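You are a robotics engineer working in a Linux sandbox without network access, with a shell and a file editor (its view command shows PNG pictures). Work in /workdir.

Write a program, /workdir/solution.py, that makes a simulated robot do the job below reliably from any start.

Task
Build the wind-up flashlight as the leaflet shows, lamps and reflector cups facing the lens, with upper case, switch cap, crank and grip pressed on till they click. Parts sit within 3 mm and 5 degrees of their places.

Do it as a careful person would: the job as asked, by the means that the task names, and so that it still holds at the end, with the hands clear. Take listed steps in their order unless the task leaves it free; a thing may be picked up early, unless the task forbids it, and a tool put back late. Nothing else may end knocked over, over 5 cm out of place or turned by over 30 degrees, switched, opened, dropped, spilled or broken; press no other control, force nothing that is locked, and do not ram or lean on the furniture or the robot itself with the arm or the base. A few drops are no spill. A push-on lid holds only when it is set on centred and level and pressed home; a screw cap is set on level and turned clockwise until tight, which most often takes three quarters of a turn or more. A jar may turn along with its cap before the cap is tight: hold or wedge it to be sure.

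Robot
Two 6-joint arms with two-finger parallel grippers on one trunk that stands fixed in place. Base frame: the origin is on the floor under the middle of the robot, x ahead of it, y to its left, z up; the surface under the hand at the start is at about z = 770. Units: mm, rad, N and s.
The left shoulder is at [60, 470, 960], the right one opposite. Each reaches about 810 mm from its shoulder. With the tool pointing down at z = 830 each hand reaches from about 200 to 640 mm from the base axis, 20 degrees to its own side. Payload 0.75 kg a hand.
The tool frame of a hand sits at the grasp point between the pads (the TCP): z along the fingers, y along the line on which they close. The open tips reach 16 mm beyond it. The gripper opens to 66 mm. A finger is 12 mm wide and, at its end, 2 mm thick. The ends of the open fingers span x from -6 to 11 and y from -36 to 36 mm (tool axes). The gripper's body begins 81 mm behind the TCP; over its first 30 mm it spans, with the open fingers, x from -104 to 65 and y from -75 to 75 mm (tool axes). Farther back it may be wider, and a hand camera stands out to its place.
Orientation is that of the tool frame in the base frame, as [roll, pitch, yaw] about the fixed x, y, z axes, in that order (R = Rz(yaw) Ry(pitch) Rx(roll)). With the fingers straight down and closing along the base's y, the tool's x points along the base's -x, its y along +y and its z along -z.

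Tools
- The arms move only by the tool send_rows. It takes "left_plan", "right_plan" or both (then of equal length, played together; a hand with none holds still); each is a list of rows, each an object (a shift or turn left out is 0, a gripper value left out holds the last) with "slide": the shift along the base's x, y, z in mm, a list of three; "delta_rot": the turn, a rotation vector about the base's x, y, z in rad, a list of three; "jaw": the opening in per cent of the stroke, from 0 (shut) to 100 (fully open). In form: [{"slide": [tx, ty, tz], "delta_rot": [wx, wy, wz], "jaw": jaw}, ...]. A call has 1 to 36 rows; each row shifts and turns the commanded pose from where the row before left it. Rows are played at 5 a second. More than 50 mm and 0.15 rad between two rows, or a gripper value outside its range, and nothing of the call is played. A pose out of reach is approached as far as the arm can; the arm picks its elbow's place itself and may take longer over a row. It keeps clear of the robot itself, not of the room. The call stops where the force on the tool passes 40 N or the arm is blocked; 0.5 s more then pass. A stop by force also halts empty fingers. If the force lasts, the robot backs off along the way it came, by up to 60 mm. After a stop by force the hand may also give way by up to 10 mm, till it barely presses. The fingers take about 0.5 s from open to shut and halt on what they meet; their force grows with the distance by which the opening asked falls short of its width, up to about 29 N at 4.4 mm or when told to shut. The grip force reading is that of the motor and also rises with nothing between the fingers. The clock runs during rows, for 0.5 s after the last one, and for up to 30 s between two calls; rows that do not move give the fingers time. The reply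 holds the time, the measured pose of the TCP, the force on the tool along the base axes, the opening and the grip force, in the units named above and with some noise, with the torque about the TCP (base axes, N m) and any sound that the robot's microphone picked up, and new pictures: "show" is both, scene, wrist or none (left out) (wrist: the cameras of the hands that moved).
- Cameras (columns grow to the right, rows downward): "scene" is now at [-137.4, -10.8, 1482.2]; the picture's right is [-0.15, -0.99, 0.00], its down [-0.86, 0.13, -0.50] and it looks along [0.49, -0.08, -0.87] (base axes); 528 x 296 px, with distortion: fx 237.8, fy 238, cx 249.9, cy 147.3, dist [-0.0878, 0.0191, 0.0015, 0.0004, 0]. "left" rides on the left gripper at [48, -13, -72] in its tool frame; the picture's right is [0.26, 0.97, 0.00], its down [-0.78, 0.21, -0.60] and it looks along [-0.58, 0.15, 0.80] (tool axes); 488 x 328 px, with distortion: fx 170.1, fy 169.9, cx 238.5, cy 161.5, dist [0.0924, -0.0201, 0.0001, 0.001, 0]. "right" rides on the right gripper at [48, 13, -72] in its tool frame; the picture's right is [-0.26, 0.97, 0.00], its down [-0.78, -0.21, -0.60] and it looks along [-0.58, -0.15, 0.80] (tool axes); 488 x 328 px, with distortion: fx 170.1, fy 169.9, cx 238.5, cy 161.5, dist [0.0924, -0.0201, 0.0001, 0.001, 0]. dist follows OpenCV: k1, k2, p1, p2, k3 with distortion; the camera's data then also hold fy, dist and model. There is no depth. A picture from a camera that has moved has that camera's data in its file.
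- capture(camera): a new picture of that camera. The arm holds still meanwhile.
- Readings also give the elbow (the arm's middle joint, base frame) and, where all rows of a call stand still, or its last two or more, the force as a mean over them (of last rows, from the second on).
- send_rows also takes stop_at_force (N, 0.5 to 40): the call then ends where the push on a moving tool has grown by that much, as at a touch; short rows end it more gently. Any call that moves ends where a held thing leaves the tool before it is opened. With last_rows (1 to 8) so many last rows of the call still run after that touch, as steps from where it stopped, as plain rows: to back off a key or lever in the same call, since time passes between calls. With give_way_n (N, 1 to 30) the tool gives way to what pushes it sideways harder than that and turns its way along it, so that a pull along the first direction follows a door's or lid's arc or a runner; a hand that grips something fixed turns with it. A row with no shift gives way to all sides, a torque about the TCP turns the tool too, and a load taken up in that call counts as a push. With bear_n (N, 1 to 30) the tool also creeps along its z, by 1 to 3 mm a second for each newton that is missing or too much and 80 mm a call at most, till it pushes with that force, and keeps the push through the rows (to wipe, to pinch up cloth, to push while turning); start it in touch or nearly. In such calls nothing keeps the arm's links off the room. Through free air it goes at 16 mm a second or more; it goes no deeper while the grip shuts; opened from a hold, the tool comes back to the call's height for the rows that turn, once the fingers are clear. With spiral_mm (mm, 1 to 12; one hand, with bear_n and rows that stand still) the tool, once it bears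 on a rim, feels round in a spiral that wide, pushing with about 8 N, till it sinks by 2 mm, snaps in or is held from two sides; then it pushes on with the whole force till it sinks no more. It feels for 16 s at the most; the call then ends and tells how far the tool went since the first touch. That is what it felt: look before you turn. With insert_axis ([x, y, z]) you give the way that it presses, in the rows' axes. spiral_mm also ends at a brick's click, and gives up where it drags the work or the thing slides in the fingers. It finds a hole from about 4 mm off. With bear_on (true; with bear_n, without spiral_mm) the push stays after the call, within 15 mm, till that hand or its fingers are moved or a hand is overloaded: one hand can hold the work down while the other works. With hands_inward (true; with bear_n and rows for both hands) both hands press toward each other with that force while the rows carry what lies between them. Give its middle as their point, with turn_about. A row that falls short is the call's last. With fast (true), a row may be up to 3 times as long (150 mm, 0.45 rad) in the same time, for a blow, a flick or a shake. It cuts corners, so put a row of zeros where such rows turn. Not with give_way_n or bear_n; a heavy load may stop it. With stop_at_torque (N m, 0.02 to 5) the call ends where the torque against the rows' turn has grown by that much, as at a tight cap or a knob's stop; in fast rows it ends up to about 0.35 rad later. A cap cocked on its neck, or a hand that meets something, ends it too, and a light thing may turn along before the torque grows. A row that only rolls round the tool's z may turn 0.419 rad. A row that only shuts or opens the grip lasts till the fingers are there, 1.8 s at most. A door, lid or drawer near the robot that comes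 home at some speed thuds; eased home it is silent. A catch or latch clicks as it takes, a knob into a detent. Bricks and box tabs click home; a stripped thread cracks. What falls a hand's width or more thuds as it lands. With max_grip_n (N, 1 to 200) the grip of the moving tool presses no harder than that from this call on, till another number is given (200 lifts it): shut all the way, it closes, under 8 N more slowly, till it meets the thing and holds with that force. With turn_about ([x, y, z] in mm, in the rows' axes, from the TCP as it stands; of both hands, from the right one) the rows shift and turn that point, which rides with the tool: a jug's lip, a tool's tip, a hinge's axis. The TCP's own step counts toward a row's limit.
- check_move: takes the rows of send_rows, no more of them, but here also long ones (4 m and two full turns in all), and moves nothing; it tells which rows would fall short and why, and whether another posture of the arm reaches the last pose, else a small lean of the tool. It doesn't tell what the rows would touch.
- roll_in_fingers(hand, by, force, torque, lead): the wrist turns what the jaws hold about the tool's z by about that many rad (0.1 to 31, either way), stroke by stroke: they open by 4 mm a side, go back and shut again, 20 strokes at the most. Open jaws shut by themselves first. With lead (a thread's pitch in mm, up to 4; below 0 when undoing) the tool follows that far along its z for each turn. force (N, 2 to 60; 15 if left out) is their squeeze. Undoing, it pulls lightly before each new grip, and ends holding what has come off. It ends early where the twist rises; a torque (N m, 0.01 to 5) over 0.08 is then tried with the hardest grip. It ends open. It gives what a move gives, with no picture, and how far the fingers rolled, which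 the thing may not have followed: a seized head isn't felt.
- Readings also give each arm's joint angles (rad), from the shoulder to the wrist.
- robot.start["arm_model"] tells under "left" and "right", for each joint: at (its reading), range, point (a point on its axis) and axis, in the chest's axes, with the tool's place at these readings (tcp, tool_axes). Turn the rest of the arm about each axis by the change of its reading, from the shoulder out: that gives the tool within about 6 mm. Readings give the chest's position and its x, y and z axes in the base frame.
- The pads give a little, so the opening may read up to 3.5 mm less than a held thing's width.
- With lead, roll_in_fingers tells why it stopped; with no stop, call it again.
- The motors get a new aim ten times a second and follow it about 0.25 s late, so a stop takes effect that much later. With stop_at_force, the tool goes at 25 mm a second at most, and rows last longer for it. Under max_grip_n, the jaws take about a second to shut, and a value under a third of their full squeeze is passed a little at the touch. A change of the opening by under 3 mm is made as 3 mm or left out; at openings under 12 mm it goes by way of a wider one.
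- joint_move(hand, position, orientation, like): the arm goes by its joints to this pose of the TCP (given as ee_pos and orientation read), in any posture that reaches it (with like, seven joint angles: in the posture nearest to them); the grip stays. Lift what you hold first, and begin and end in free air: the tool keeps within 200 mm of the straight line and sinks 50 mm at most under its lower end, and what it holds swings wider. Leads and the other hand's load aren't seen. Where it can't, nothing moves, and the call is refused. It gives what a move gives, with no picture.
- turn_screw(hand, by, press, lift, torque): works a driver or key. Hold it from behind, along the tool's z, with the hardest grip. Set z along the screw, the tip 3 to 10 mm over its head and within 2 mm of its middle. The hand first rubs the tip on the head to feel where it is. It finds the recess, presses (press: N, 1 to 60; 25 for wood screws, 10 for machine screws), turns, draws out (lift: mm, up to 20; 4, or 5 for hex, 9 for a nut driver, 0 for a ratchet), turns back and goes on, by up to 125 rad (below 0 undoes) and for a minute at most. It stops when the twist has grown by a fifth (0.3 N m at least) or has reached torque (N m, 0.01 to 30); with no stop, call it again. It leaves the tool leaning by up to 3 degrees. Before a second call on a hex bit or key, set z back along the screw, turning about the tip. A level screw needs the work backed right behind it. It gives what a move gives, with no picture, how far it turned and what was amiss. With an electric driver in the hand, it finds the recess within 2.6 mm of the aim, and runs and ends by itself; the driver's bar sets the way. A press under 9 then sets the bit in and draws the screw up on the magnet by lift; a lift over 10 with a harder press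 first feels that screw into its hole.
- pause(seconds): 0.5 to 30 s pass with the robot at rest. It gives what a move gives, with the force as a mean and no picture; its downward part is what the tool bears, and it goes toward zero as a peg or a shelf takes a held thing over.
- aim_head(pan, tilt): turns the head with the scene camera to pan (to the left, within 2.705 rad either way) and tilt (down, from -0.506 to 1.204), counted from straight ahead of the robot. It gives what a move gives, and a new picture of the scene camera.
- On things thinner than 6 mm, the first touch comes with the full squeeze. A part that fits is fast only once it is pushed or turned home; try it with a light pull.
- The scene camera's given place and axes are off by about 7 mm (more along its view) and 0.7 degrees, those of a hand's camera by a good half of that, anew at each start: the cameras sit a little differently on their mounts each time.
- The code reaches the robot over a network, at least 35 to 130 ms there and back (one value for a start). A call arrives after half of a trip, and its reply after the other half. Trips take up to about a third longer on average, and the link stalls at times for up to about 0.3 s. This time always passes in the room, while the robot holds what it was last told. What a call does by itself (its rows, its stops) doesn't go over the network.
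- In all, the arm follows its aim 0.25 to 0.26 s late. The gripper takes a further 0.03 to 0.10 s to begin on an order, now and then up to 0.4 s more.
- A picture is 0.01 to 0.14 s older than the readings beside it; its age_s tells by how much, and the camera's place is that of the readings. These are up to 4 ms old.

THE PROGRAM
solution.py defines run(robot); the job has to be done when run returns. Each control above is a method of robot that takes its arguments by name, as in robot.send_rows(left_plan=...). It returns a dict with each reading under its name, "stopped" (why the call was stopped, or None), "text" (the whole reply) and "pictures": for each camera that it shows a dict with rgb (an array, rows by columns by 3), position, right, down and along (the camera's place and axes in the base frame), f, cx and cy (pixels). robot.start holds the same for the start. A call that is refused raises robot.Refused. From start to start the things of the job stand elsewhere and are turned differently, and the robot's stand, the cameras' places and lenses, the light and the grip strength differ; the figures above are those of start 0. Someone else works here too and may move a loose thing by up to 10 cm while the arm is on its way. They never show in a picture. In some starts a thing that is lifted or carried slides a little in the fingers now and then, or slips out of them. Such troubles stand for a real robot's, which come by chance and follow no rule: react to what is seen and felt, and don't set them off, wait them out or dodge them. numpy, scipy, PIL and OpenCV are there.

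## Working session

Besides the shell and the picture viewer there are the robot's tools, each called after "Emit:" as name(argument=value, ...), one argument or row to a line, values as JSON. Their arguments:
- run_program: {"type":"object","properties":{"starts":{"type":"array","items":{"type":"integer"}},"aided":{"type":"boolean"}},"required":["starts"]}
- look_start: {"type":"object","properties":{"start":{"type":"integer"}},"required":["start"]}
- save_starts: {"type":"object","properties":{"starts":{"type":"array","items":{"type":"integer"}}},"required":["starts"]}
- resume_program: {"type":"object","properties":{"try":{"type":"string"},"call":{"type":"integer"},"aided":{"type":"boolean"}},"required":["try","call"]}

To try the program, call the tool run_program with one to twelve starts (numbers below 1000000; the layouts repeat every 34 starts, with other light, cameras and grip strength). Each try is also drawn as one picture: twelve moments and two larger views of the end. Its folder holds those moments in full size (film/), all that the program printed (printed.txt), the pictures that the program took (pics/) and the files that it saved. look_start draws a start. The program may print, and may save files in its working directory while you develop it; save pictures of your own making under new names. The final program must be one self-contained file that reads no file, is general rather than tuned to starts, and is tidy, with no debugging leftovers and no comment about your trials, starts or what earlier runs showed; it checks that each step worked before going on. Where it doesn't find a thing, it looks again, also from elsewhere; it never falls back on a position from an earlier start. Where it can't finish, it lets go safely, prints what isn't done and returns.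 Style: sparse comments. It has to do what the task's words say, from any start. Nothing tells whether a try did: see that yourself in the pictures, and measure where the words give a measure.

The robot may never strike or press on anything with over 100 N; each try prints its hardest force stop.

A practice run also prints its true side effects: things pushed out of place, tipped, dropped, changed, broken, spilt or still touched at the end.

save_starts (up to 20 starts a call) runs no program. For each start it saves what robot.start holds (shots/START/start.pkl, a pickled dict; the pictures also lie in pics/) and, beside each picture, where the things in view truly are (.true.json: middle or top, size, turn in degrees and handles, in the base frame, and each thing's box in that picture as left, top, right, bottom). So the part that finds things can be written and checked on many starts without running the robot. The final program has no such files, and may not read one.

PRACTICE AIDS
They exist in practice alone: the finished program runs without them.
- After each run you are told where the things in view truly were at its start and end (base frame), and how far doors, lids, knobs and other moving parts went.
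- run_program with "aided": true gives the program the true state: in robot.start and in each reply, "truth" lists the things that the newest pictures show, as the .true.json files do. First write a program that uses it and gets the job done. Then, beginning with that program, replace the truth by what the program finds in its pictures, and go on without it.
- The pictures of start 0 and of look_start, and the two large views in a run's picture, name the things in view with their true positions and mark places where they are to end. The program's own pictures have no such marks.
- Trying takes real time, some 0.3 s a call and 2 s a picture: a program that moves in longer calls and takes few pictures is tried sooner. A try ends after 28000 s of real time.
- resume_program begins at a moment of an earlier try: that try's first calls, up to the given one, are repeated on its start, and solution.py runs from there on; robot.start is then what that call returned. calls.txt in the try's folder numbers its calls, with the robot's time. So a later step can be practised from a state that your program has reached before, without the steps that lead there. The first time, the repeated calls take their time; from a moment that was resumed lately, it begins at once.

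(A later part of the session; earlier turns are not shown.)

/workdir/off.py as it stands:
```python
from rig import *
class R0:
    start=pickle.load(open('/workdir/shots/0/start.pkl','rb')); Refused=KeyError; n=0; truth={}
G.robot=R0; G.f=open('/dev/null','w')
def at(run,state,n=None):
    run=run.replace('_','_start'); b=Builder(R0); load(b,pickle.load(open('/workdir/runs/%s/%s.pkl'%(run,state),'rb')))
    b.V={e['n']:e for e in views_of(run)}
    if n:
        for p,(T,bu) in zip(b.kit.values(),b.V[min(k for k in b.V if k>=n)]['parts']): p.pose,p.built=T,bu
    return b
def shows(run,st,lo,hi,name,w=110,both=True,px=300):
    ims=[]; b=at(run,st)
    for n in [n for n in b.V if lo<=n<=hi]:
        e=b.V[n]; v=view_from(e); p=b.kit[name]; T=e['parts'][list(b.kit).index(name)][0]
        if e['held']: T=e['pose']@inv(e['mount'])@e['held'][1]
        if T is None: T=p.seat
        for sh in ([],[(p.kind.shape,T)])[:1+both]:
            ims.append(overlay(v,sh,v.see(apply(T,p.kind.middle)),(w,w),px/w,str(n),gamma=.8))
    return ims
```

```bash
cd /workdir && sed -n 381,720p src/i_job.py
```

```text
    def in_hand(self, arm, host=False):
        """Looks how the part sits in the fingers, and with host where its seat is; returns how far it has slid."""
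        part, H, width = self.held

        def distance(S):
            return np.abs(apply(S, part.kind.shape.points) - apply(H, part.kind.shape.points)).max()

        self.check_hold(arm)
        view = self.hand_view(arm)
        (now, weight), (slid, slid_weight) = (self.fit_held(arm, view, H, wide) for wide in (False, True))
        if slid_weight > 1.55 * weight and (distance(slid) < 2.5 or self.confirms(arm, slid, now)):
            now = slid
        self.held = part, now, width
        if host:
            view.bodies.append((part.kind.shape, inv(arm.mount) @ now))
            self.refit_host(part, [view])
        return distance(now)

    def carry(self, arm, T, options, offset, play, host=False):
        """Brings the held part to an offset from the pose T, or from a better one of options if it slides in the fingers."""
        part, H, width = self.held
        near, far = shift(*offset), shift(*offset + 14 * EZ)
        self.convey(arm, far @ T @ inv(H))
        for looks in range(5):
            before = part.seat if host else I4
            slid = self.in_hand(arm, host)
            H, moved = self.held[1], (part.seat if host else I4) @ inv(before)
            T, options = moved @ T, [(moved @ S, cost) for S, cost in options]
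            if slid < 1.5 and looks:
                return T
            if slid > 2:
                T = best_place(arm, part.kind, H, options, self.terrain(), width + play)
                if T is None:
                    break
                if norm(gap(T @ inv(H), arm.pose)[3:]) > 12 * DEG:
                    self.convey(arm, far @ T @ inv(H))
            self.hover(arm, near @ T @ inv(H), 0.7)
        raise Trouble(f'the {part.name} has slid in the fingers')

    def let_go(self, arm, play):
        part, H, width = self.held
        if arm.width > 0.7:
            part.pose = arm.pose @ H
        arm.ease()
        arm.grip(min(max(width, arm.width) + play + 0.5, 66))
        self.held = None
        self.loosen(1.0)
        arm.rise(18)

    def put_down(self, arm, T):
        T = self.carry(arm, T, [(shift(z=z) @ T, z) for z in (0, 2, 4)], 10 * EZ, PICK_PLAY)
        arm.lower(PAD, apply(T @ inv(self.held[1]), PAD), -0.3)
        self.held[0].felt = True
        self.let_go(arm, PICK_PLAY)

    def hook_over(self, arm, point, goal, depth):
        """Lowers the upper case tilted, so that its low wall shoves the loose plates clear of the other; whether it is in."""
        level = arm.pose

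        def tilted(side, y, z):
            R = rot(EX * side * 9 * DEG) @ level[:3, :3]
            return frame(R, goal + (0, side * y, z) - R @ point)

        sides = np.array([1, -1, 0])
        costs = strain(arm, np.array([tilted(side, 0, 12) for side in sides])) + [2, 2, 0] * self.random.random(3) + [0, 0, 12]
        side = sides[costs.argmin()]
        self.hover(arm, tilted(side, -3.5, 26))
        arm.settle(point, goal + (0, -3.5 * side, 21), 0.5)
        arm.lower(point, goal - 3.5 * side * EY, 16)
        for y in side * np.array([2.3, 2.8, 1.5]):
            arm.ease()
            arm.settle(point, goal + (0, y, 16.2), 0.6, 4)
            if arm.lower(point, goal + y * EY, 8.5) < 9.2:
                break
        else:
            return False
        arm.line(tilted(0, 0, 7.5))
        arm.settle(point, goal + 6.5 * EZ, 0.6, 3)
        return arm.lower(point, goal, depth) < 5

    def descend(self, arm, point, goal, depth):
        """Lowers a point of the held part to a depth over its seat, feeling for the way in; whether it is in."""
        kind, snaps = self.held[0].kind, arm.snaps
        caught = max(min(kind.entry - 2 - kind.give, 0.62 * kind.entry), depth + 1)
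        if kind.aside.any():
            arm.settle(point, goal + 0.7 * kind.aside + EZ * (kind.entry + 1.5), 1.0, 3)
        arm.settle(point, goal + EZ * (kind.entry + 1.8), 0.35)
        heights = [np.inf, arm.lower(point, goal, depth - 0.7 * kind.give, kind.entry - 1.5 - kind.give)]
        while caught < heights[-1] < heights[-2] - 1.5 and arm.snaps == snaps:
            arm.feel_round(3.5)
            heights.append(apply(arm.pose, point)[2] - goal[2])
        return heights[-1] <= caught and abs(apply(arm.pose, point)[0] - goal[0]) < 4.5 or arm.snaps > snaps

    def insert(self, arm, T):
        """Sets the held part into its seat and pushes it home."""
        part, snaps = self.held[0], arm.snaps
        kind = part.kind

        def rise():
            return apply(T, kind.middle)[2] - apply(part.seat, kind.middle)[2]

        def mark(X):
            """The point of the tool that is to meet the seat's point X, and that place."""
            point = apply(self.held[1] @ inv(T) @ shift(z=rise()) @ part.seat, X)
            return point, apply(part.seat, X + EZ * kind.entry) - EZ * kind.entry

        for _ in range(3):
            T = self.carry(arm, T, seats(part), kind.aside + EZ * (kind.entry + 9 - rise()), SEAT_PLAY, True)
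            point, goal = mark(kind.nose)
            engaged = (self.hook_over if kind is UPPER_CASE else self.descend)(arm, point, goal, rise())
            self.check_hold(arm)
            if engaged:
                break
            arm.ease()
            self.loosen(1.0)
            arm.rise(max(goal[2] + kind.entry + 8 - apply(arm.pose, point)[2], 6))
        else:
            part.odds -= 1.2 * kind.spins
            raise Trouble(f'the {part.name} does not find its seat')
        point, goal = mark(np.zeros(3))
        if arm.snaps == snaps and apply(arm.pose, point)[2] - goal[2] > rise() + 1.5 + kind.clicks:
            arm.lower(point, goal, rise(), np.inf, 8)
        if kind.clicks:
            part.snapped = arm.snaps > snaps or arm.push(point, 31, goal[2] - 2.5 - 2 * kind.give)
        part.felt = self.holds(arm) and norm(apply(arm.pose, point) - goal - EZ * rise()) < 9
        self.let_go(arm, SEAT_PLAY)
        part.pose = shift(z=-rise()) @ T

    def press(self, part):
        """Presses a part home with the shut fingertips; whether there was room to."""
        kind, terrain = part.kind, self.terrain()
        top = apply(part.pose, kind.top) if kind.clicks else part.centre + kind.top - kind.middle
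        poses = LOOKOUTS.copy()
        poses[:, :3, 3] = top + EZ * 3 - poses[:, :3, :3] @ PAD
        choices = [cheapest(poses, strain(arm, poses) + (arm is not self.active), lambda T: terrain.crowding(T, 0))
                   for arm in self.arms]
        arm, (T, _) = min(zip(self.arms, choices), key=lambda choice: choice[1][1])
        if T is None:
            return False
        self.use(arm)
        self.go(arm, shift(z=22) @ T, 0, terrain)
        self.look(arm)
        self.hover(arm, shift(z=8) @ T)
        self.look(arm)
        tips = PAD + np.array([[-4.85, 0, 0], [4.85, 0, 0]])
        lowness = np.exp(-(tips - PAD) @ T[2, :3] / 0.7)
        point, snaps = lowness @ tips / lowness.sum(), arm.snaps
        depth = -max(part.misplacement()[1], 0) - 3 - kind.give
        arm.settle(point, top + EZ * 3)
        height = arm.lower(point, top, depth, 0, 7)
        if kind.clicks and not part.snapped:
            part.snapped = arm.snaps > snaps or height > depth + 0.4 and arm.push(point, 33, top[2] + depth - 2)
        arm.ease()
        self.loosen(1.0)
        arm.rise(15)
        return True

    def move(self, part, goals):
        """Makes one move of a part toward one of goals; None stands for its seat."""
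        for graze in 0, 0.5, 2, 4:
            move = plan(self.arms, part, goals or seats(part), self.terrain(part), graze)
            if move is not None:
                break
        else:
            return False
        k, grasp, part.pose, T, last = move
        arm, width, to_seat = self.arms[k], part.kind.widths[grasp], last and not goals
        if not to_seat and len(self.strays) < 4 and not self.is_free(part.kind, T):
            return True
        part.dislike[k, grasp] += 1.0
        part.dislike[k, part.kind.widths == width] += 0.7
        self.grasp(arm, part, part.kind.grasps[grasp], width, graze)
        start, part.felt = apply(arm.pose, PAD), False
        arm.rise(max(part.kind.entry + 5, 12) if part.is_on_case() else 12)
        if not self.holds(arm):
            if arm.width > 0.7:
                arm.lower(PAD, start, 2)
            raise Trouble(f'the {part.name} has slipped')
        part.pose = None
        if to_seat:
            self.insert(arm, T)
        else:
            self.put_down(arm, T)
        return True

    def make_room(self, part):
        """Takes away the loose part that lies nearest to one that cannot be reached."""
        self.strays = []
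        near = [p for p in self.parts if not p.built and p is not part and p.pose is not None
                and norm(p.centre - part.centre) < p.kind.radius + part.kind.radius + 45]
        for other in sorted(near, key=lambda p: norm(p.centre - part.centre) - p.kind.radius)[:2]:
            self.seek(other)
            if self.move(other, resting_places(other.kind, self.terrain())):
                return
        raise Trouble(f'the {part.name} cannot be grasped')

    def free_hand(self):
        """After a mishap: lifts the hand clear and puts down what it still holds."""
        arm = self.active
        near = self.terrain().clearance(arm.pose[None], finger_points(arm.width))[0] < 3
        if self.held is None:
            if near or arm.force > arm.TOUCH:
                arm.ease()
                arm.rise(25)
            return
        part, H, width = self.held
        arm.grip(0)
        if part.pose is not None or arm.width < 0.7 or near and not self.holds(arm):
            pose, under = part.pose, apply(arm.pose, PAD) * [1, 1, 0]
            self.let_go(arm, SEAT_PLAY if part.is_on_case() else PICK_PLAY)
            part.pose = set_down(part.kind, np.eye(3), under) if pose is None else pose
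            return
        arm.ease()
        arm.rise(12)
        terrain, R = self.terrain(), (arm.pose @ H)[:3, :3]
        hanging = [(shift(z=z) @ set_down(part.kind, R, spot), 6 + z / 2) for spot in terrain.free_spots(20) for z in (0, 4, 10, 18)]
        T = best_place(arm, part.kind, H, resting_places(part.kind, terrain) + hanging, terrain, arm.width + PICK_PLAY)
        if T is None:
            raise Trouble(f'there is no room to put the {part.name} down')
        self.convey(arm, shift(z=15) @ T @ inv(H))
        arm.lower(PAD, apply(T @ inv(H), PAD), -0.3)
        part.felt = self.holds(arm)
        self.let_go(arm, PICK_PLAY)

    def build(self, part):
        """Goes on with a part until it is seen in its seat, or has clicked."""
        part.built, pressed, self.strays = False, False, []
        for _ in range(16):
            try:
                self.free_hand()
                if part.snapped:
                    self.track(part, self.close_views(part.centre))
                else:
                    self.seek(part)
                part.built = part.snapped if part.kind.clicks else part.sits()
                if part.built:
                    return
                pressed = not pressed and part.is_engaged() and self.press(part)
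                if not pressed and not self.move(part, None):
                    self.make_room(part)
            except Trouble as trouble:
                print(f'{part.name}: {trouble}')
        raise Missing(f'the {part.name} does not go into its place')

    def review(self):
        """Before the case is closed: builds anew what has come out of its seat."""
        inner = [p for p in self.parts if p.built]
        for x in -30, 50:
            views = self.close_views(np.array([x, 0, 20.0]))
            for part in inner:
                if abs(part.centre[0] - x) < 40 and self.track(part, views) and not part.sits(1.5):
                    part.built = False
        for part in inner:
            if not part.built:
                self.build(part)

    def swing_crank(self, by):
        """Takes the crank by its grip, lifts its arm level and winds it on by an angle."""
        crank, grip = self.kit['crank'], self.kit['grip']
        level = frame(rot(EZ * heading(crank.pose)), crank.seat[:3, 3])
        path = [level @ turn(EZ * a) for a in np.linspace(0, by, 2 + int(abs(by) / 0.2))]
        motions = np.array(path + [path[-1] @ turn(-3 * DEG * EY)]) @ inv(crank.pose)
        k, grasp, grip.pose = plan_stroke(self.arms, grip, motions, self.terrain(grip))
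        arm = self.arms[k]
        grip.dislike[k, grasp] += 0.5
        self.grasp(arm, grip, GRIP.grasps[grasp], GRIP.widths[grasp])
        start, crank_in_hand = arm.pose, inv(arm.pose) @ crank.pose
        for T in motions @ start:
            arm.line(T, free=False)
            arm.step(PAD, apply(T, PAD), free=False)
            crank.pose = arm.pose @ crank_in_hand
        self.let_go(arm, PICK_PLAY)

    def rest_crank(self):
        """Sees to it that the crank's arm lies on the switch cap and its hub is down."""
        crank, grip = self.kit['crank'], self.kit['grip']
        for _ in range(8):
            try:
                self.free_hand()
                views = self.close_views(crank.centre)
                self.refit_host(crank, views)
                crank.pose = hunt(views, CRANK.shape, crank.pose, spread(1.5, [3, 3, 7]), self.scenery(crank, grip), 16).T
                grip.pose = grip.seat
                left = wrap(heading(self.kit['upper case'].pose) + np.pi - heading(crank.pose))
                if abs(left) > 10 * DEG:
                    self.swing_crank(np.clip(left, -0.9, 0.9))
                elif angle(crank.pose[:3, 2], EZ) < 5.3 * DEG or not self.press(crank):
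                    return
            except Trouble as trouble:
                print(f'crank: {trouble}')
        raise Missing('the crank does not rest on the switch cap')

    def work(self):
        self.find_bench()
        self.take_stock(sum((self.calibrate(arm) for arm in self.arms), []))
        for part in self.parts:
            if part.kind is UPPER_CASE:
                self.review()
            self.build(part)
        self.rest_crank()

    def withdraw(self):
        for _ in range(2):
            with suppress(Trouble):
                self.free_hand()
        for _ in range(2):
            with suppress(Trouble):
                if self.active:
                    self.park(self.active)
                return


def run(robot):
    builder = Builder(robot)
    try:
        builder.work()
        print('The flashlight is built.')
    except (Trouble, Missing) as trouble:
        print(f'Stopped: {trouble}. Not mounted:', ', '.join(p.name for p in builder.parts if not p.built) or 'nothing')
    finally:
        builder.withdraw()
```

```bash
cd /workdir && cat src/f_arm.py src/g_plan.py
```

```text
# ---------------------------------------------------------------- one arm

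class Trouble(Exception):
    """A step that did not work."""


class Slack:
    """How far each joint's command leads it within its friction band, tracked by a particle filter."""
    BAND = np.array([3, 14, 8, 3, 4, 3]) * 1e-3

    def __init__(self, n=400):
        self.random = np.random.default_rng(1)
        self.band = self.BAND[:, None] * np.exp(0.3 * self.random.normal(size=(6, n)))
        self.forget()

    def forget(self):
        self.lead = self.band * self.random.uniform(-1, 1, self.band.shape)

    def follow(self, orders, moved, seconds, noise, free):
        """Updates the particles after a run of orders. When the tool is not free, the lead beyond the band is a push."""
        shape = self.band.shape
        orders = orders[..., None] + np.zeros(shape)
        orders[-1] += noise @ self.random.normal(size=(noise.shape[1], shape[1]))
        held, lead = self.lead, self.lead + orders.sum(0)
        if not free:
            self.lead = lead - moved[:, None]
            return
        for order in orders:
            held = np.clip(held + order, -self.band, self.band)
        held *= np.exp(-seconds / 17)
        off = (lead - held - moved[:, None]) / (0.0006 + 0.05 * np.abs(moved[:, None]))
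        weight = np.cumsum((1 + off ** 2 / 4) ** -2.5, 1)
        picks = np.array([np.searchsorted(w, (np.arange(shape[1]) + 0.5) / shape[1] * w[-1]) for w in weight])
        self.lead = np.take_along_axis(held, picks, 1)
        usual = self.BAND[:, None]
        band = np.take_along_axis(self.band, picks, 1)
        self.band = usual * (band / usual) ** 0.995 * np.exp(0.025 * self.random.normal(size=shape))

    def best_shift(self, to_joints, to_miss, miss):
        """The shift of the command that is likeliest to remove a miss."""
        band, lead = self.band[:, ::8], self.lead[:, ::8]
        best = np.linalg.solve(to_miss @ to_joints, miss)
        for width in 5.0, 2.5, 1.2, 0.6, 0.3, 0.15:
            shifts = best + width * np.r_[np.zeros((1, 3)), self.random.normal(size=(150, 3))]
            ahead = lead + (shifts @ to_joints.T)[..., None]
            gain = to_miss @ (ahead - 0.95 * np.clip(ahead, -band, band))
            cost = ((gain.mean(2) - miss) ** 2 + 0.4 * gain.var(2)).sum(1) + 0.004 * (shifts ** 2).sum(1)
            best = shifts[cost.argmin()]
        return best


def straight(start, end):
    """Poses along a straight move that slows down at its end."""
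    d = gap(end, start)
    size = max(norm(d[:3]) / 12, norm(d[3:]) / 0.08)
    n = int(size) + 2 if size > 0.05 else 0
    return [nudge(start, d * (1 - (1 - (k + 1) / n) ** 1.6)) for k in range(n)]


class Arm:
    STIFFNESS, TOUCH = np.array([43, 265, 227, 10, 37, 10]) * 1e3, 5.5

    def __init__(self, robot, name):
        self.robot, self.name, self.side = robot, name, 1 if name == 'right' else -1
        self.calibration, self.slack = Calibration(self.side), Slack()
        self.gains, self.snaps = np.ones(3), 0
        self.read(robot.start)
        self.mount = inv(forward(self.side, self.q) @ self.calibration.flange()) @ View(robot.start['pictures'][name]).pose

    def read(self, reply):
        self.reply, self.time = reply, reply['time']
        self.q = read_joints(self.name, reply)
        self.width, self.force = reply[self.name + '_width'], reply[self.name + '_contact_force'][2]
        self.snaps += any(line.startswith('heard') and 'snap' in line for line in reply['text'].splitlines())

    @property
    def pose(self):
        return self.calibration.tool(self.q)

    def sag(self, q):
        return chain(self.side, q)[1][2] * [0, 4.2e-5, 2.5e-5, 0, 0, 0]

    def aim(self, aims, **options):
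        """Moves the joints' commands from the first of aims through the others."""
        poses = [forward(self.side, q + self.sag(q)) for q in aims]
        return self.send(list(map(gap, poses[1:], poses)), np.diff(aims, axis=0), **options)

    def send(self, steps, orders=np.zeros((1, 6)), jaw=None, free=True, jaw_step=0, **options):
        """Plays steps (shift and turn) that change the joints' commands by orders."""
        rows = []
        for k, d in enumerate(steps):
            n = int(max(norm(d[:3]) / 48, norm(d[3:]) / 0.145)) + 1
            rows += [dict(slide=(d[:3] / n).tolist(), delta_rot=(d[3:] / n).tolist()) for _ in range(n)]
            if k == jaw_step and jaw is not None:
                rows[-n]['jaw'] = float(np.clip(jaw / 0.66, 0, 100))
        q, then = self.q, self.time
        for k in range(0, len(rows), 36):
            try:
                self.read(self.robot.send_rows(**{self.name + '_plan': rows[k:k + 36]}, **options))
            except self.robot.Refused as refusal:
                raise Trouble(refusal)
            stopped = self.reply['stopped']
            if stopped or 'out of reach' in self.reply['text'] or 'bear_n' in options:
                self.slack.forget()
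                if 'bear_n' in options or 'now the measured one' in (stopped or ''):
                    self.slack.lead -= 0.6 * self.sag(self.q)[:, None]
                if stopped and free:
                    raise Trouble(stopped)
                return
        rough = np.linalg.pinv(chain(self.side, self.q)[1])[:, 3:] * 0.004 * np.any(np.array(steps)[:, 3:])
        noise = np.c_[np.eye(6) * 0.0005 * np.any(steps), rough]
        free = free and (len(rows) > 3 or abs(self.force) < self.TOUCH)
        self.slack.follow(orders, self.q - q, min(self.time - then - 0.2 * len(rows), 20), noise, free)

    def follow(self, path, **options):
        """Goes along joint angles, taking up the slack wherever a joint turns round."""
        path = np.vstack([self.q, path])
        band, leads = self.slack.band.mean(1), [self.slack.lead.mean(1)]
        for step in np.diff(path, axis=0):
            leads.append(np.clip(leads[-1] + 6 * step, -0.9 * band, 0.9 * band))
        self.aim(path + leads, **options)

    def to_joints(self):
        return np.linalg.pinv(chain(self.side, self.q + self.slack.lead.mean(1))[1])[:, :3]

    def slide(self, shifts, **options):
        """Pure shifts of the command; they are carried out more finely than turns."""
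        return self.send([np.r_[d, 0, 0, 0] for d in shifts], shifts @ self.to_joints().T, **options)

    def line(self, T, **options):
        self.follow([self.calibration.joints(S) for S in straight(self.pose, T) or [T]], **options)

    def step(self, point, goal, **options):
        """One fine step that brings a point of the tool to a goal."""
        here = apply(self.pose, point)
        W = np.diag([1, 1, 0.5])
        J = self.calibration.tool(self.q, here)[1][:3, :6]
        d = self.slack.best_shift(self.to_joints(), W @ J, W @ (goal - here))
        return self.slide([0.75 * d, 0.25 * d] if norm(d) > 3 else [d], **options)

    def settle(self, point, goal, tolerance=0.4, tries=6):
        for _ in range(tries):
            if norm((goal - apply(self.pose, point)) * [1, 1, 0.4]) < tolerance or self.force > self.TOUCH + 1:
                return
            self.step(point, goal)
        if norm((goal - apply(self.pose, point)) * [1, 1, 0.4]) > 3.5:
            raise Trouble('the hand does not get there')

    def lower(self, point, goal, depth, guided=-np.inf, force=TOUCH):
        """Lowers a point of the tool over a goal until it is down to depth or bears with a force; returns its height.

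        Below the height guided, it is left to the seat to steer."""
        before = np.inf
        for _ in range(22):
            here = apply(self.pose, point)
            height = here[2] - goal[2]
            if height < depth + 0.4 or self.force > force + 4 * (before - height > 1):
                break
            before = height
            self.step(point, np.r_[(here if height < guided else goal)[:2], goal[2] + max(height - 2.4, depth - 0.6)])
        return apply(self.pose, point)[2] - goal[2]

    def ease(self):
        for _ in range(4):
            if self.force > self.TOUCH - 1:
                self.slide([EZ * min(0.6 * self.force - 1.5, 3)], free=False)

    def rise(self, height):
        start = apply(self.pose, PAD)
        for z in np.linspace(0, 1, int(height / 5) + 2)[1:] ** 1.3 * height:
            self.step(PAD, start + EZ * z)

    def travel(self, T, lift, jaw=None):
        """A move by the joints, raised wherever lift(pose) asks for it."""
        joints, tool = self.calibration.joints, self.calibration.tool
        start, end = (shift(z=lift(S)) @ S for S in (self.pose, T))
        q0, q1 = joints(start), joints(end)
        poses = [tool(q0 + (q1 - q0) * t) for t in np.linspace(0, 1, 13)]
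        n = int(sum(max(norm(d[:3]) / 30, norm(d[3:]) / 0.1) for d in map(gap, poses[1:], poses))) + 3
        t = np.arange(1, n) / n
        poses = [tool(q0 + (q1 - q0) * k) for k in 0.35 * t + 0.65 * t * t * (3 - 2 * t)]
        lifts = np.array([lift(S) for S in poses])
        poses = [shift(z=(lifts - 8 * np.abs(np.arange(n - 1) - k)).max()) @ S for k, S in enumerate(poses)]
        up = straight(self.pose, start)
        self.follow([joints(S) for S in up + poses + [end] + straight(end, T)], jaw=jaw, jaw_step=len(up))

    def bear(self, point, force):
        """Loads the joints so that a point of the tool, which is in touch, pushes down with a force."""
        upward = self.calibration.tool(self.q, apply(self.pose, point))[1][2, :6]
        load = -upward * np.clip(force - self.force, -20, 6) / self.STIFFNESS
        self.aim(self.q + self.slack.lead.mean(1) + np.outer([0, 0.33, 0.67, 1, 1, 1], load), free=False)

    def push(self, point, limit, floor):
        """Pushes down ever harder, up to a snap, a force or a height, and lets up again; whether it snapped."""
        snaps = self.snaps
        for force in np.minimum(np.arange(8, limit + 8, 3.5), limit):
            self.bear(point, force)
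            if self.snaps > snaps or self.reply['stopped'] or apply(self.pose, point)[2] < floor:
                break
        for _ in range(5):
            if self.force > 7:
                self.bear(point, self.force / 2 + 1)
        return self.snaps > snaps

    def feel_round(self, radius):
        self.send(np.zeros((2, 6)), free=False, bear_n=4, spiral_mm=radius, insert_axis=[0, 0, -1])

    def grip(self, width):
        self.send(np.zeros((3, 6)), jaw=width, free=width > 0)

    def shot(self):
        self.send(np.zeros((1, 6)), show='wrist')
        return self.reply['pictures'][self.name], self.q, self.width

    def view(self, picture, q, width):
        view = View(picture, self.gains)
        view.pose = self.calibration.tool(q) @ self.mount
        view.bodies = [(Shape(fingers(width), 50), inv(self.mount))]
        return view

    def find_fingers(self, shots):
        """Colour gains and the camera's true place on the hand, from shots with open fingers."""
        pictures, q, _ = zip(*shots)
        self.gains = np.median([g for g in map(white_balance, pictures) if g is not None], 0)
        given = [inv(forward(self.side, a)) @ View(p).pose for p, a in zip(pictures, q)]
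        view = View({**pictures[0], 'rgb': np.mean([p['rgb'] for p in pictures], 0)}, self.gains)
        view.pose = inv(self.calibration.flange()) @ nudge(given[0], np.mean([gap(T, given[0]) for T in given], 0))
        ends, along = Shape(fingers(self.width)[:4]), unit(PAD - view.pose[:3, 3])
        fit = max((hunt([view], ends, shift(*along * depth), spread(4, 0.5), tries=12) for depth in range(-21, 22, 3)),
                  key=lambda fit: fit.score)
        self.mount = inv(fit.T) @ view.pose



# ---------------------------------------------------------------- room to move

def ground(X):
    on_mat = (X[..., 0] > MAT_X[0]) & (X[..., 0] < MAT_X[1]) & (X[..., 1] > MAT_Y[0]) & (X[..., 1] < MAT_Y[1])
    return np.where(on_mat, 0.0, -MAT_THICK)


def corners_of(piece):
    if 'corners' in piece:
        return piece['corners']
    a = np.arange(24) * np.pi / 12
    ring = np.c_[np.cos(a), np.sin(a), 0 * a] * piece['radius']
    return np.vstack([ring + EZ * piece['half'], ring - EZ * piece['half']]) @ piece['axes'].T + piece['centre']


class Terrain:
    """The height of whatever stands on the bench, as seen from above, widened by several margins."""
    CORNER, SIZE, MARGINS = np.array([-560, -360]), (1120, 660), np.array([0, 1, 2, 3, 5, 8, 13, 20])

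    def __init__(self, bodies):
        y, x = np.mgrid[:self.SIZE[1], :self.SIZE[0]] + self.CORNER[::-1, None, None]
        leaflet = np.where(x < 130, 80 + np.clip(x + 100, 0, 200) / 25, 150)
        height = np.float32(np.maximum((y - leaflet) / 0.7, 0) - MAT_THICK)
        for X in (apply(T, corners_of(piece)) for shape, T in bodies + KEEP_OUT for piece in shape.pieces):
            low = np.clip(np.floor(X[:, :2].min(0)).astype(int) - self.CORNER, 0, None)
            patch = height[low[1]:low[1] + int(np.ptp(X[:, 1])) + 2, low[0]:low[0] + int(np.ptp(X[:, 0])) + 2]
            cells = np.dstack(np.mgrid[:patch.shape[0], :patch.shape[1]][::-1]) + low + self.CORNER
            hull = cv2.convexHull(X[:, :2].astype(np.float32))[:, 0]
            inward = (np.roll(hull, -1, 0) - hull) @ [[0, 1], [-1, 0]]
            covered = (cells @ inward.T >= (hull * inward).sum(1)).all(-1)
            patch[covered] = np.maximum(patch[covered], X[:, 2].max())
        self.heights = np.stack([cv2.dilate(height, cv2.getStructuringElement(cv2.MORPH_ELLIPSE if r < 10 else cv2.MORPH_RECT, (2 * r + 1,) * 2))
                                 for r in self.MARGINS], -1)

    def at(self, X):
        i = np.clip(np.rint(X[..., :2] - self.CORNER), 0, np.subtract(self.SIZE, 1)).astype(int)
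        return self.heights[i[..., 1], i[..., 0]]

    def clearance(self, poses, points):
        """For each pose, the least distance of the points from the terrain; below 0 inside it."""
        result = []
        for T in np.array_split(poses.astype(np.float32), len(poses) // 300 + 1):
            X = points.astype(np.float32) @ T[:, :3, :3].transpose(0, 2, 1) + T[:, None, :3, 3]
            result.append(np.minimum((X[..., 2:] - self.at(X)).min(1), self.MARGINS + 0.5).max(1))
        return np.concatenate(result)

    def crowding(self, poses, width, graze=0):
        """A cost for how near the fingers and the gripper come to anything; graze: how much overlap is put up with."""
        tips, body = self.clearance(poses, finger_points(width)) + graze, self.clearance(poses, BODY) + 1.5 * graze
        cost = (np.maximum(3 - tips, 0) / 1.5) ** 2 + (np.maximum(18 - body, 0) / 8) ** 2
        return np.where((tips > 0.4) & (body > 6), cost, np.inf)

    def lift(self, T, points):
        """How far a pose must rise to pass well over everything, parts that were moved unseen too."""
        X = apply(T, points)
        return max(0.0, (np.maximum(self.at(X)[:, -1], 28) + 16 - X[:, 2]).max())

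    def free_spots(self, radius, count=9):
        """Places on the mat with the most room round them, well apart."""
        y, x = np.mgrid[:self.SIZE[1], :self.SIZE[0]] + self.CORNER[::-1, None, None]
        on_mat = cv2.distanceTransform((ground(np.dstack([x, y])) == 0).astype(np.uint8), cv2.DIST_L2, 3)
        room = np.minimum(cv2.distanceTransform((self.heights[..., 0] < 0.1).astype(np.uint8), cv2.DIST_L2, 3), on_mat + 15)
        spots = []
        while len(spots) < count and room.max() > radius:
            j, i = np.unravel_index(room.argmax(), room.shape)
            spots.append(self.CORNER + (i, j))
            cv2.circle(room, (int(i), int(j)), 55, 0, -1)
        return spots


def deck_room(poses):
    """How far the hand, taken as a few balls, is from the robot's own deck, for tool poses in the base frame."""
    balls = np.array([[0, 45, -87, 52], [0, -45, -87, 52], [-130, 0, -94, 10], [62, 0, -96, 20], [0, 0, -187, 60], [3, 0, -30, 71]])
    out, up = (poses[..., k, :3] @ balls[:, :3].T + poses[..., k, 3:] - edge for k, edge in ((0, 160), (2, 827)))
    return (np.hypot(np.maximum(out, 0), np.maximum(up, 0)) - balls[:, 3]).min(-1)


def strain(arm, poses):
    """A cost for tool poses: lean, stretch, nearness to the deck and to the joints' limits; infinite out of reach."""
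    q, far = arm.calibration.rough_joints(poses)
    lean = np.arccos(np.clip(-poses[..., 2, 2], -1, 1))
    spare = np.minimum(q - LOWEST, HIGHEST - q).min(-1)
    cost = (lean / 0.65) ** 2 + 0.4 * q[..., 3] ** 2 + 0.03 * q[..., 5] ** 2
    cost += (np.maximum(far - 530, 0) / 40) ** 2 + (np.maximum(far - 570, 0) / 9) ** 2
    cost += (np.maximum(0.6 - q[..., 4], 0) / 0.25) ** 2 + (np.maximum(0.25 - spare, 0) / 0.15) ** 2
    room = deck_room(forward(arm.side, q))
    cost += (np.maximum(25 - room, 0) / 7) ** 2 + (np.maximum(0.07 - spare, 0) / 0.015) ** 2
    return np.where((far < 598) & (far > 220) & (room > 8) & (spare > 0.01) & (q[..., 4] > 0.22) & (lean < 1.2), cost, np.inf)


def tool_turns(leans):
    """Tool orientations with every heading, leaning all ways by the given degrees."""
    around = np.arange(24) * np.pi / 12
    tilts = [np.eye(3)] + [rot(lean * DEG * np.array([np.cos(a), np.sin(a), 0])) for lean in leans for a in around[::2]]
    return np.array([frame(tilt @ rot(EZ * a) @ DOWN) for tilt in tilts for a in around])


LOOKOUTS = tool_turns((12, 24, 36, 48))


def cheapest(poses, cost, extra, batch=60):
    """The pose of least cost, where the dear extra cost is reckoned only as far as needed."""
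    order = np.argsort(cost)
    best, total = None, np.inf
    for k in range(0, len(order), batch):
        some = order[k:k + batch]
        if cost[some[0]] >= total:
            break
        sums = cost[some] + extra(poses[some])
        if sums.min() < total:
            best, total = poses[some[sums.argmin()]], sums.min()
    return best, total


def lookout(arm, terrain, target, distance, wish, spare=20.0):
    """A tool pose from which the open hand's camera sees the target from about the wished direction."""
    poses, costs = [], []
    for aside in 16, 4, -8:
        ray = arm.mount[:3, :3] @ rot(EX * aside * DEG) @ EZ
        ray = unit(ray * [1, 0, 1] - arm.mount[1, 3] / distance * EY)
        for far in 1, 1.2:
            T = LOOKOUTS.copy()
            T[:, :3, 3] = target - T[:, :3, :3] @ (arm.mount[:3, 3] + distance * far * ray)
            off = np.arccos(np.clip(-T[:, :3, :3] @ ray @ unit(wish), -1, 1))
            way = np.abs(arm.calibration.rough_joints(T)[0] - arm.q).max(1)
            poses.append(T)
            costs.append(0.5 * strain(arm, T) + (off / 0.3) ** 2 + 0.2 * way + 4 * (far - 1))
    points = np.vstack([finger_points(66)[::9], BODY])
    lower = shift(z=15 - spare)
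    return cheapest(np.vstack(poses), np.concatenate(costs), lambda T: np.where(terrain.clearance(lower @ T, points) > 14, 0, np.inf))


# ---------------------------------------------------------------- planning grasps

PICK_PLAY, TIGHT_PLAY, SEAT_PLAY, REGRASP = 6.0, 3.5, 2.5, 3.0
FIRM_WIDTH = 10.0  # a narrower pinch cannot press a part home


class Stop:
    """A place for a part, with what it costs each arm to hold it there by each grasp.

    options: pairs of a pose that will do and its cost; play: how far the fingers open there."""

    def __init__(self, arms, kind, options, play):
        self.kind, self.play, self.checked = kind, play, False
        self.places = np.vstack([T @ kind.turns for T, _ in options])
        extra = np.repeat([cost for _, cost in options], len(kind.turns))
        z, y = (self.places[:, 2, :3] @ kind.grasps[:, :3, k].T for k in (2, 1))
        self.turn, self.grasp = np.nonzero((z < -0.36) & (np.abs(y) < 0.4))
        poses = self.poses()
        corners = np.array([[65, 0, -72], [-111, 0, -98], [5.3, 0, 16], [-4.4, 0, 16]])
        low = poses[:, 2, :3] @ corners.T + poses[:, 2, 3:] - ground(poses[:, None, :3, 3])
        cost = (poses[:, 2, 1] / 0.15) ** 2 + extra[self.turn] + np.where((low > [0, 0, 0.4, 0.4]).all(1), 0, np.inf)
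        self.costs = np.array([strain(arm, poses) + cost for arm in arms])
        self.keep(np.isfinite(self.costs).any(0))

    def poses(self):
        return self.places[self.turn] @ self.kind.grasps[self.grasp]

    def keep(self, mask):
        self.turn, self.grasp, self.costs = self.turn[mask], self.grasp[mask], self.costs[:, mask]
        self.least = np.full((len(self.costs), len(self.kind.grasps)), np.inf)
        for least, cost in zip(self.least, self.costs):
            np.minimum.at(least, self.grasp, cost)

    def check(self, terrain, graze=0):
        poses, widths = self.poses(), self.kind.widths[self.grasp]
        for width in set(widths):
            self.costs[:, widths == width] += terrain.crowding(poses[widths == width], min(width + self.play, 66), graze)
        self.keep(np.isfinite(self.costs).any(0))
        self.checked = True

    def best(self, arm, grasp):
        """The part's pose, of all that look alike, in which this arm best holds it by this grasp."""
        return self.places[self.turn[np.where(self.grasp == grasp, self.costs[arm], np.inf).argmin()]]


def steady(kind, T):
    """Whether a part will not tip over, and a large one is the right way up."""
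    X = apply(T, kind.shape.points)
    footing = min(cv2.minAreaRect(X[:, :2].astype(np.float32))[1])
    return footing > 0.3 * np.ptp(X[:, 2]) and (T[2, 2] > 0.9 or kind.radius < 50)


def resting_places(kind, terrain):
    """Poses in which a part can be put down on the mat, with their costs."""
    places = []
    for spot in terrain.free_spots(np.sort(kind.size)[1] / 2 + 14):
        for up in kind.ups:
            for R in headings(kind, up, np.pi / 6):
                T = set_down(kind, R, spot)
                X = apply(T, kind.shape.points[::5])
                if ground(X).min() == 0 and terrain.at(X)[:, 5].max() < 0.1 and steady(kind, T):
                    places.append((T, 0.5 * (kind.spins and abs(up[2]) < 0.9)))
    return places


def seats(part):
    """Where to let a part go, with the costs: one that does not click may slide down the last bit by itself."""
    return [(part.seat, 0)] + [(shift(z=0.55 * part.kind.entry) @ part.seat, 1.5)] * (not part.kind.clicks)


def best_place(arm, kind, H, options, terrain, width):
    """The best of the poses on offer for a part that sits at H in the hand, or None."""
    poses = np.vstack([T @ kind.turns for T, _ in options]) @ inv(H)
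    cost = strain(arm, poses) + (poses[:, 2, 1] / 0.15) ** 2 + np.repeat([extra for _, extra in options], len(kind.turns))
    cost += 0.3 * np.abs(arm.calibration.rough_joints(poses)[0] - arm.q).max(1)
    tool = cheapest(poses, cost, lambda T: terrain.crowding(T, width))[0]
    return None if tool is None else tool @ H


def route(stops, terrain, grasp_costs):
    """The cheapest chain of moves from the first stop to the second: its cost and its first move."""
    while True:
        least = np.array([s.least for s in stops]).reshape(len(stops), -1)
        flat = grasp_costs.ravel()
        total, chains = np.where(np.arange(len(stops)) == 0, 0, np.inf), [[] for _ in stops]
        for _ in range(4):
            holding = total[:, None] + least + flat
            source = holding.argmin(0)
            placed = holding.min(0) + least + REGRASP
            before = list(chains)
            for k in np.flatnonzero(placed.min(1) < total - 1e-6):
                g = placed[k].argmin()
                total[k], chains[k] = placed[k, g], before[source[g]] + [(g, k)]
        fresh = [stops[k] for _, k in chains[1] if not stops[k].checked]
        if not fresh:
            break
        for stop in fresh:
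            stop.check(terrain)
    if not chains[1]:
        return np.inf, None
    g, k = chains[1][0]
    arm, grasp = divmod(g, stops[0].least.shape[1])
    return total[1] - REGRASP, (arm, grasp, stops[0].best(arm, grasp), stops[k].best(arm, grasp), k == 1)


def plan(arms, part, goals, terrain, graze):
    """The next move of a part to one of goals, or None: arm, grasp, its pose now and after, and whether that is the goal."""
    stops = [Stop(arms, part.kind, [(part.pose, 0)], TIGHT_PLAY if graze else PICK_PLAY), Stop(arms, part.kind, goals, SEAT_PLAY)]
    if part.kind.clicks:
        stops[1].keep(part.kind.widths[stops[1].grasp] > FIRM_WIDTH)
    stops[0].check(terrain, graze)
    stops[1].check(terrain)
    costs = part.kind.costs + part.dislike
    cost, move = route(stops, terrain, costs)
    if cost > REGRASP + 1.5:
        stops += [Stop(arms, part.kind, [place], PICK_PLAY) for place in resting_places(part.kind, terrain)]
        move = route(stops, terrain, costs)[1]
    return move


def plan_stroke(arms, part, motions, terrain):
    """An arm, a grasp and the part's pose, of all that look alike, by which it can be led through some motions."""
    stop = Stop(arms, part.kind, [(part.pose, 0)], PICK_PLAY)
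    stop.check(terrain)
    costs = stop.costs + [strain(arm, motions[:, None] @ stop.poses()).max(0) for arm in arms]
    costs += (part.kind.costs + part.dislike)[:, stop.grasp]
    if not np.isfinite(costs).any():
        raise Trouble(f'there is no room to take the {part.name}')
    k, i = np.unravel_index(costs.argmin(), costs.shape)
    return k, stop.grasp[i], stop.places[stop.turn[i]]
```

```bash
cd /workdir && cat t64.py && cat t65.py && cat dev.py | head -40 && ls runs/044_start124 | head -30 && cat lq.sh lv.py
```

```text
from off import *
run=sys.argv[1]
b=at(run,'s0'); G.b=b
for p in b.parts: p.pose=None
for name,x in zip(('lamp board','lens'),HOLDERS): b.kit[name].pose=shift(x)
st=pickle.load(open('/workdir/runs/%s/s0.pkl'%run.replace('_','_start'),'rb'))
E={}
for e in views_of(run.replace('_','_start')):
    if e['n']<=st['calls']: E[e['arm'],tuple(e['shot'][1])]=e
V=[view_from(e) for e in E.values()]
print(len(V))
if len(sys.argv)>2:
    o=Overview(V,b.bodies()); im=np.uint8(np.clip(np.exp(o.tones[...,:1])*np.dstack([np.exp(o.tones[...,1]),np.ones_like(o.odd),np.exp(o.tones[...,2])]),0,255))
    od=np.uint8(np.dstack([o.odd]*3)*255)
    for m,l in o.blobs(): od[m]=od[m]*np.array([1,0.5,0.5] if l>.7 else [.5,.5,1])
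    sheet([cv2.resize(x[::-1],None,fx=3,fy=3) for x in (im,od)],1); sys.exit()
G.f=sys.stdout; G.L=st['L']; t=time.time()
b.take_stock(V); print(time.time()-t)
exec(open('t64.py').read().split('if len(sys.argv)>2')[0])
G.f=sys.stdout
kind=b.kit['drive gear'].kind
b.kit['upper case'].pose=pickle.load(open('/workdir/runs/041_start120/s0.pkl','rb'))['parts'][10][0]
c=candidates(kind,V,b.bodies()); print(np.array(c[:4]))
near=nearest_views(V,c[0],3); print([v.pose[:3,3] for v in near])
oth=[(BENCH,I4),(TABLE_TOP,I4)]+b.bodies()
f=dev.locate(kind,near,c[0],oth,12)
T=shift(-123,-163,0); g=Fit(near,kind.shape,T,rest_info(kind,T),oth); print(g.support,g.count,g.T[:3,3],intrudes(kind,g.T,oth),intrudes(kind,T,oth))
sheet([overlay(v,[(kind.shape,x.T)],v.see(c[0]),(90,90),3,gamma=.8) for x in (f,g) for v in near],3)
import glob,pickle,sys,time
for _f in sorted(glob.glob('/workdir/src/*.py')):
    exec(compile(open(_f).read(),_f,'exec'))
np.set_printoptions(suppress=True,linewidth=200,precision=2)
def sheet(ims,cols,out='/workdir/v/a.png'):
    H=max(i.shape[0] for i in ims); W=max(i.shape[1] for i in ims)
    o=np.zeros((H*((len(ims)+cols-1)//cols),W*min(cols,len(ims)),3),np.uint8)
    for k,i in enumerate(ims): o[k//cols*H:k//cols*H+i.shape[0],k%cols*W:k%cols*W+i.shape[1]]=i
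    cv2.imwrite(out,o[...,::-1])
def overlay(view,items,centre=None,size=(120,120),s=3,label='',others=(),gamma=1.0,flip=True):
    """items: list of (shape,T)"""
    outs=[Outline(view,sh,T,[b for k,b in enumerate(items) if k!=i]+list(others)) for i,(sh,T) in enumerate(items)]
    if centre is None:
        uv=outs[0].uv; centre=(uv.min(0)+uv.max(0))/2 if len(uv) else view.c
    x0=np.array(centre)-np.array(size)/2
    g=np.stack(np.meshgrid(np.arange(int(size[0]*s)),np.arange(int(size[1]*s))),-1)/s+x0
    im=(255*(np.clip(view.sample(g),0,255)/255)**gamma).astype(np.uint8)
    for k,o in enumerate(outs):
        for u,b in zip(o.uv,o.border):
            p=np.rint((u-x0)*s).astype(int)
            if 0<=p[0]<im.shape[1] and 0<=p[1]<im.shape[0]:
                im[p[1]:p[1]+(1 if s<4 else 2),p[0]:p[0]+(1 if s<4 else 2)]=[(0,255,0) if b else (0,255,255),(255,0,255),(255,255,0),(255,255,255)][k%4]
    im=im[::-1,::-1].copy() if flip else im
    cv2.putText(im,label,(3,13),0,0.45,(255,255,255),1)
    return im
def bundle(make,P,items,rounds=((4,1),(3,1),(2,1),(1.5,1),(1.5,1)),fixed=(),sig=3.0,step=1.5137,verbose=True,crease=0.5):
    """items: list of dict(views,T,info,[prior],[others],[kw]); make(p,**kw)->pieces. Refines P and each T"""
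    names=[k for k in P if k not in fixed]; P=dict(P); P0=dict(P)
    def mk(P,kw): return Shape(make(type('o',(),P),**kw),step)
    for it in items: it.setdefault('prior',it['T'])
    for reach,_ in rounds:
        cache={}; blocks=[]
        for it in items:
            T=it['T']; rows=[]
            for v in it['views']:
                kw=getattr(v,'kw',it.get('kw',{})); key=repr(kw)
                if key not in cache:
                    sh=mk(P,kw); alt=[]
                    for k in names:
                        for e in (1e-3,-1e-3):
calls.txt
film
film.png
log.txt
ov0.png
ov1.png
ov2.png
ov3.png
pics
printed.txt
s0.pkl
s1.pkl
s10.pkl
s11.pkl
s12.pkl
s13.pkl
s2.pkl
s3.pkl
s4.pkl
s5.pkl
s6.pkl
s7.pkl
s8.pkl
s9.pkl
sends.pkl
solution.py
views.pkl
python lv.py $1 $2 $3 1 | grep -v " ease \|~ track\|~ locate\|~ refit\|~ confirms\|~ grasp\|SAVED\|^[0-9]* ! " | awk '{k=$2 $3; if(k=="~in_hand" && p==k && n==$1) next; p=k; n=$1; print}' | cut -c1-${4:-165}
import sys,re
run=sys.argv[1]; a=int(sys.argv[2]); b=int(sys.argv[3]); lev=int(sys.argv[4]) if len(sys.argv)>4 else 1
import glob
fn=glob.glob('/workdir/runs/%s/log.txt'%run.replace('_','_start'))[0]
last=None; buf=[]
def flush():
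    global buf,last
    if buf:
        n=buf[0][0]; 
        if lev>=2: print(n,last,' '.join('%s|%s'%(p,F) for _,p,w,F,t in buf),'w'+buf[-1][2],*[x[4] for x in buf if x[4]])
        elif lev==1 and (last[2:] not in('travel','shot','line','rise','lead_to','settle') or any(x[4] for x in buf)): print(n,last,buf[0][1],'z',' '.join('%s|%s'%(p.split(',')[2],F.split(',')[2]) for _,p,w,F,t in buf),'>',','.join(buf[-1][1].split(',')[:2]),'w'+buf[-1][2],*[x[4] for x in buf if x[4]])
        elif any(x[4] for x in buf): print(n,last,*[x[4] for x in buf if x[4]])
    buf=[]; last=None
for l in open(fn):
    m=re.match(r'\s*(\d+) (.*)',l.rstrip())
    if not m or not a<=int(m[1])<=b: continue
    n,s=m[1],m[2].strip()
    k=re.match(r'\. (\w \w*) \d+ pad (\S+) w(\S+) F(\S+)\s*(.*)',s)
    if k:
        if k[1]!=last: flush()
        last=k[1]; buf.append((n,k[2],k[3],k[4],re.sub(r'stops so far.*? N( \| )?','',k[5]).strip()[:150])); continue
    if lev<3 and re.match(r'> (lower|in_hand|close_views|carry|let_go|push|track|inspect|feel)|< (carry|seek|move|in_hand)',s): continue
    if lev<2 and re.match(r'~ (refit_host lower|take_stock|place_view|find)|> (seek|move|insert)|< lower',s): continue
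    if lev<1 and s[0]=='~': continue
    flush()
    print(n,re.sub(r' d \S+| y-?\d+\.0','',s)[:170] if lev<3 else s)
flush()
```

```bash
cd /workdir && python t64.py 044_124 x && cp v/a.png v/b.png && python t64.py 044_124 2>&1 | cut -c1-150 | tail -45
```

```text
18
   0    ~ take_stock lamp board sup 0.28/0.15 n300 d 0.3,0.5,-0.2,-0.1,0.2,0.2 at 135.4,0.5,15.3 t0.2 
   0    ~ take_stock lens sup 0.48/0.33 n254 d 0.2,-0.3,1.7,-0.4,0.8,0.0 at 195.2,-0.3,17.2 t0.9 
   0    ~ locate upper case sup 0.51/0.18 n1014 at 0.2,-110.2,13.6 t1 
   0    ~ find upper case sup 0.51/0.18 n1014 at 0.2,-110.2,13.6 t1 
   0    ~ locate drive gear sup 0.50/0.15 n199 at -190.8,-72.2,12.8 t0 
   0    ~ find drive gear sup 0.50/0.15 n199 at -190.8,-72.2,12.8 t0 
   0    ~ locate middle gear sup 0.43/0.15 n225 at -224.9,-166.6,7.0 t2 
   0    ~ find middle gear sup 0.43/0.15 n225 at -224.9,-166.6,7.0 t2 
   0    ~ locate first cell sup 0.35/0.15 n116 at -197.7,59.6,1.5 t0 
   0    ~ find first cell sup 0.35/0.15 n116 at -197.7,59.6,1.5 t0 
   0    ~ locate first cell sup 0.30/0.15 n121 at -256.3,-54.6,10.5 t0 
   0    ~ find first cell sup 0.30/0.15 n121 at -256.3,-54.6,10.5 t0 
   0    ~ locate switch cap sup 0.60/0.15 n152 at 132.4,-145.2,4.4 t0 
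   0    ~ find switch cap sup 0.60/0.15 n152 at 132.4,-145.2,4.4 t0 
   0    ~ locate small gear sup 0.52/0.26 n292 at -269.9,38.6,10.9 t1 
   0    ~ find small gear sup 0.52/0.26 n292 at -269.9,38.6,10.9 t1 
   0    ~ locate crank sup 0.47/0.24 n337 at 183.6,-76.8,7.4 t90 
   0    ~ find crank sup 0.47/0.24 n337 at 183.6,-76.8,7.4 t90 
   0    ~ locate grip sup 0.22/0.18 n97 at 234.8,-140.4,7.2 t90 
   0    ~ locate grip sup 0.16/0.18 n77 at -1.6,-170.4,7.7 t96 
   0    ~ locate grip sup 0.10/0.18 n100 at 260.1,55.8,-1.7 t90 
   0    ~ locate grip sup 0.10/0.18 n77 at -35.2,-175.6,4.6 t87 
   0    ~ find grip sup 0.22/0.18 n97 at 234.8,-140.4,7.2 t90 
   0    ~ locate dynamo sup 0.36/0.21 n121 at -9.9,-180.0,6.3 t32 
   0    ~ find dynamo sup 0.36/0.21 n121 at -9.9,-180.0,6.3 t32 
   0    ~ locate reflector sup 0.12/0.32 n472 at -178.7,105.3,6.5 t0 
   0    ~ locate reflector sup 0.19/0.32 n448 at -37.7,48.5,18.6 t18 
   0    ~ locate reflector sup 0.29/0.32 n389 at 370.2,87.6,6.6 t0 
   0    ~ locate reflector sup 0.11/0.32 n482 at -329.5,-192.0,6.5 t0 
   0    ~ find reflector none 
   0 < take_stock - 
        dynamo@-9.9,-180.0,6.3 t32   was -10.0,-181.0,7.0
        first cell@-197.7,59.6,1.5 t0   was -198.0,60.0,1.0
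        second cell@-256.3,-54.6,10.5 t0   was -257.0,-55.0,10.0
        small gear@-269.9,38.6,10.9 t1   was -270.0,39.0,9.0
        middle gear@-224.9,-166.6,7.0 t2   was -225.0,-166.0,7.0
        drive gear@-190.8,-72.2,12.8 t0   was -191.0,-72.0,13.0
        lamp board@135.1,0.0,15.5 t0   was 135.0,0.0,15.0
        reflector@None   was 250.0,76.0,-3.0
        lens@195.0,0.0,15.5 t0   was 195.0,0.0,15.0
        upper case@0.2,-110.2,13.6 t1   was -0.0,-110.0,13.0
        switch cap@132.4,-145.2,4.4 t0   was 132.0,-145.0,4.0
        crank@183.6,-76.8,7.4 t90   was 184.0,-76.0,7.0
        grip@234.8,-140.4,7.2 t90   was 235.0,-140.0,7.0
45.320603132247925
```

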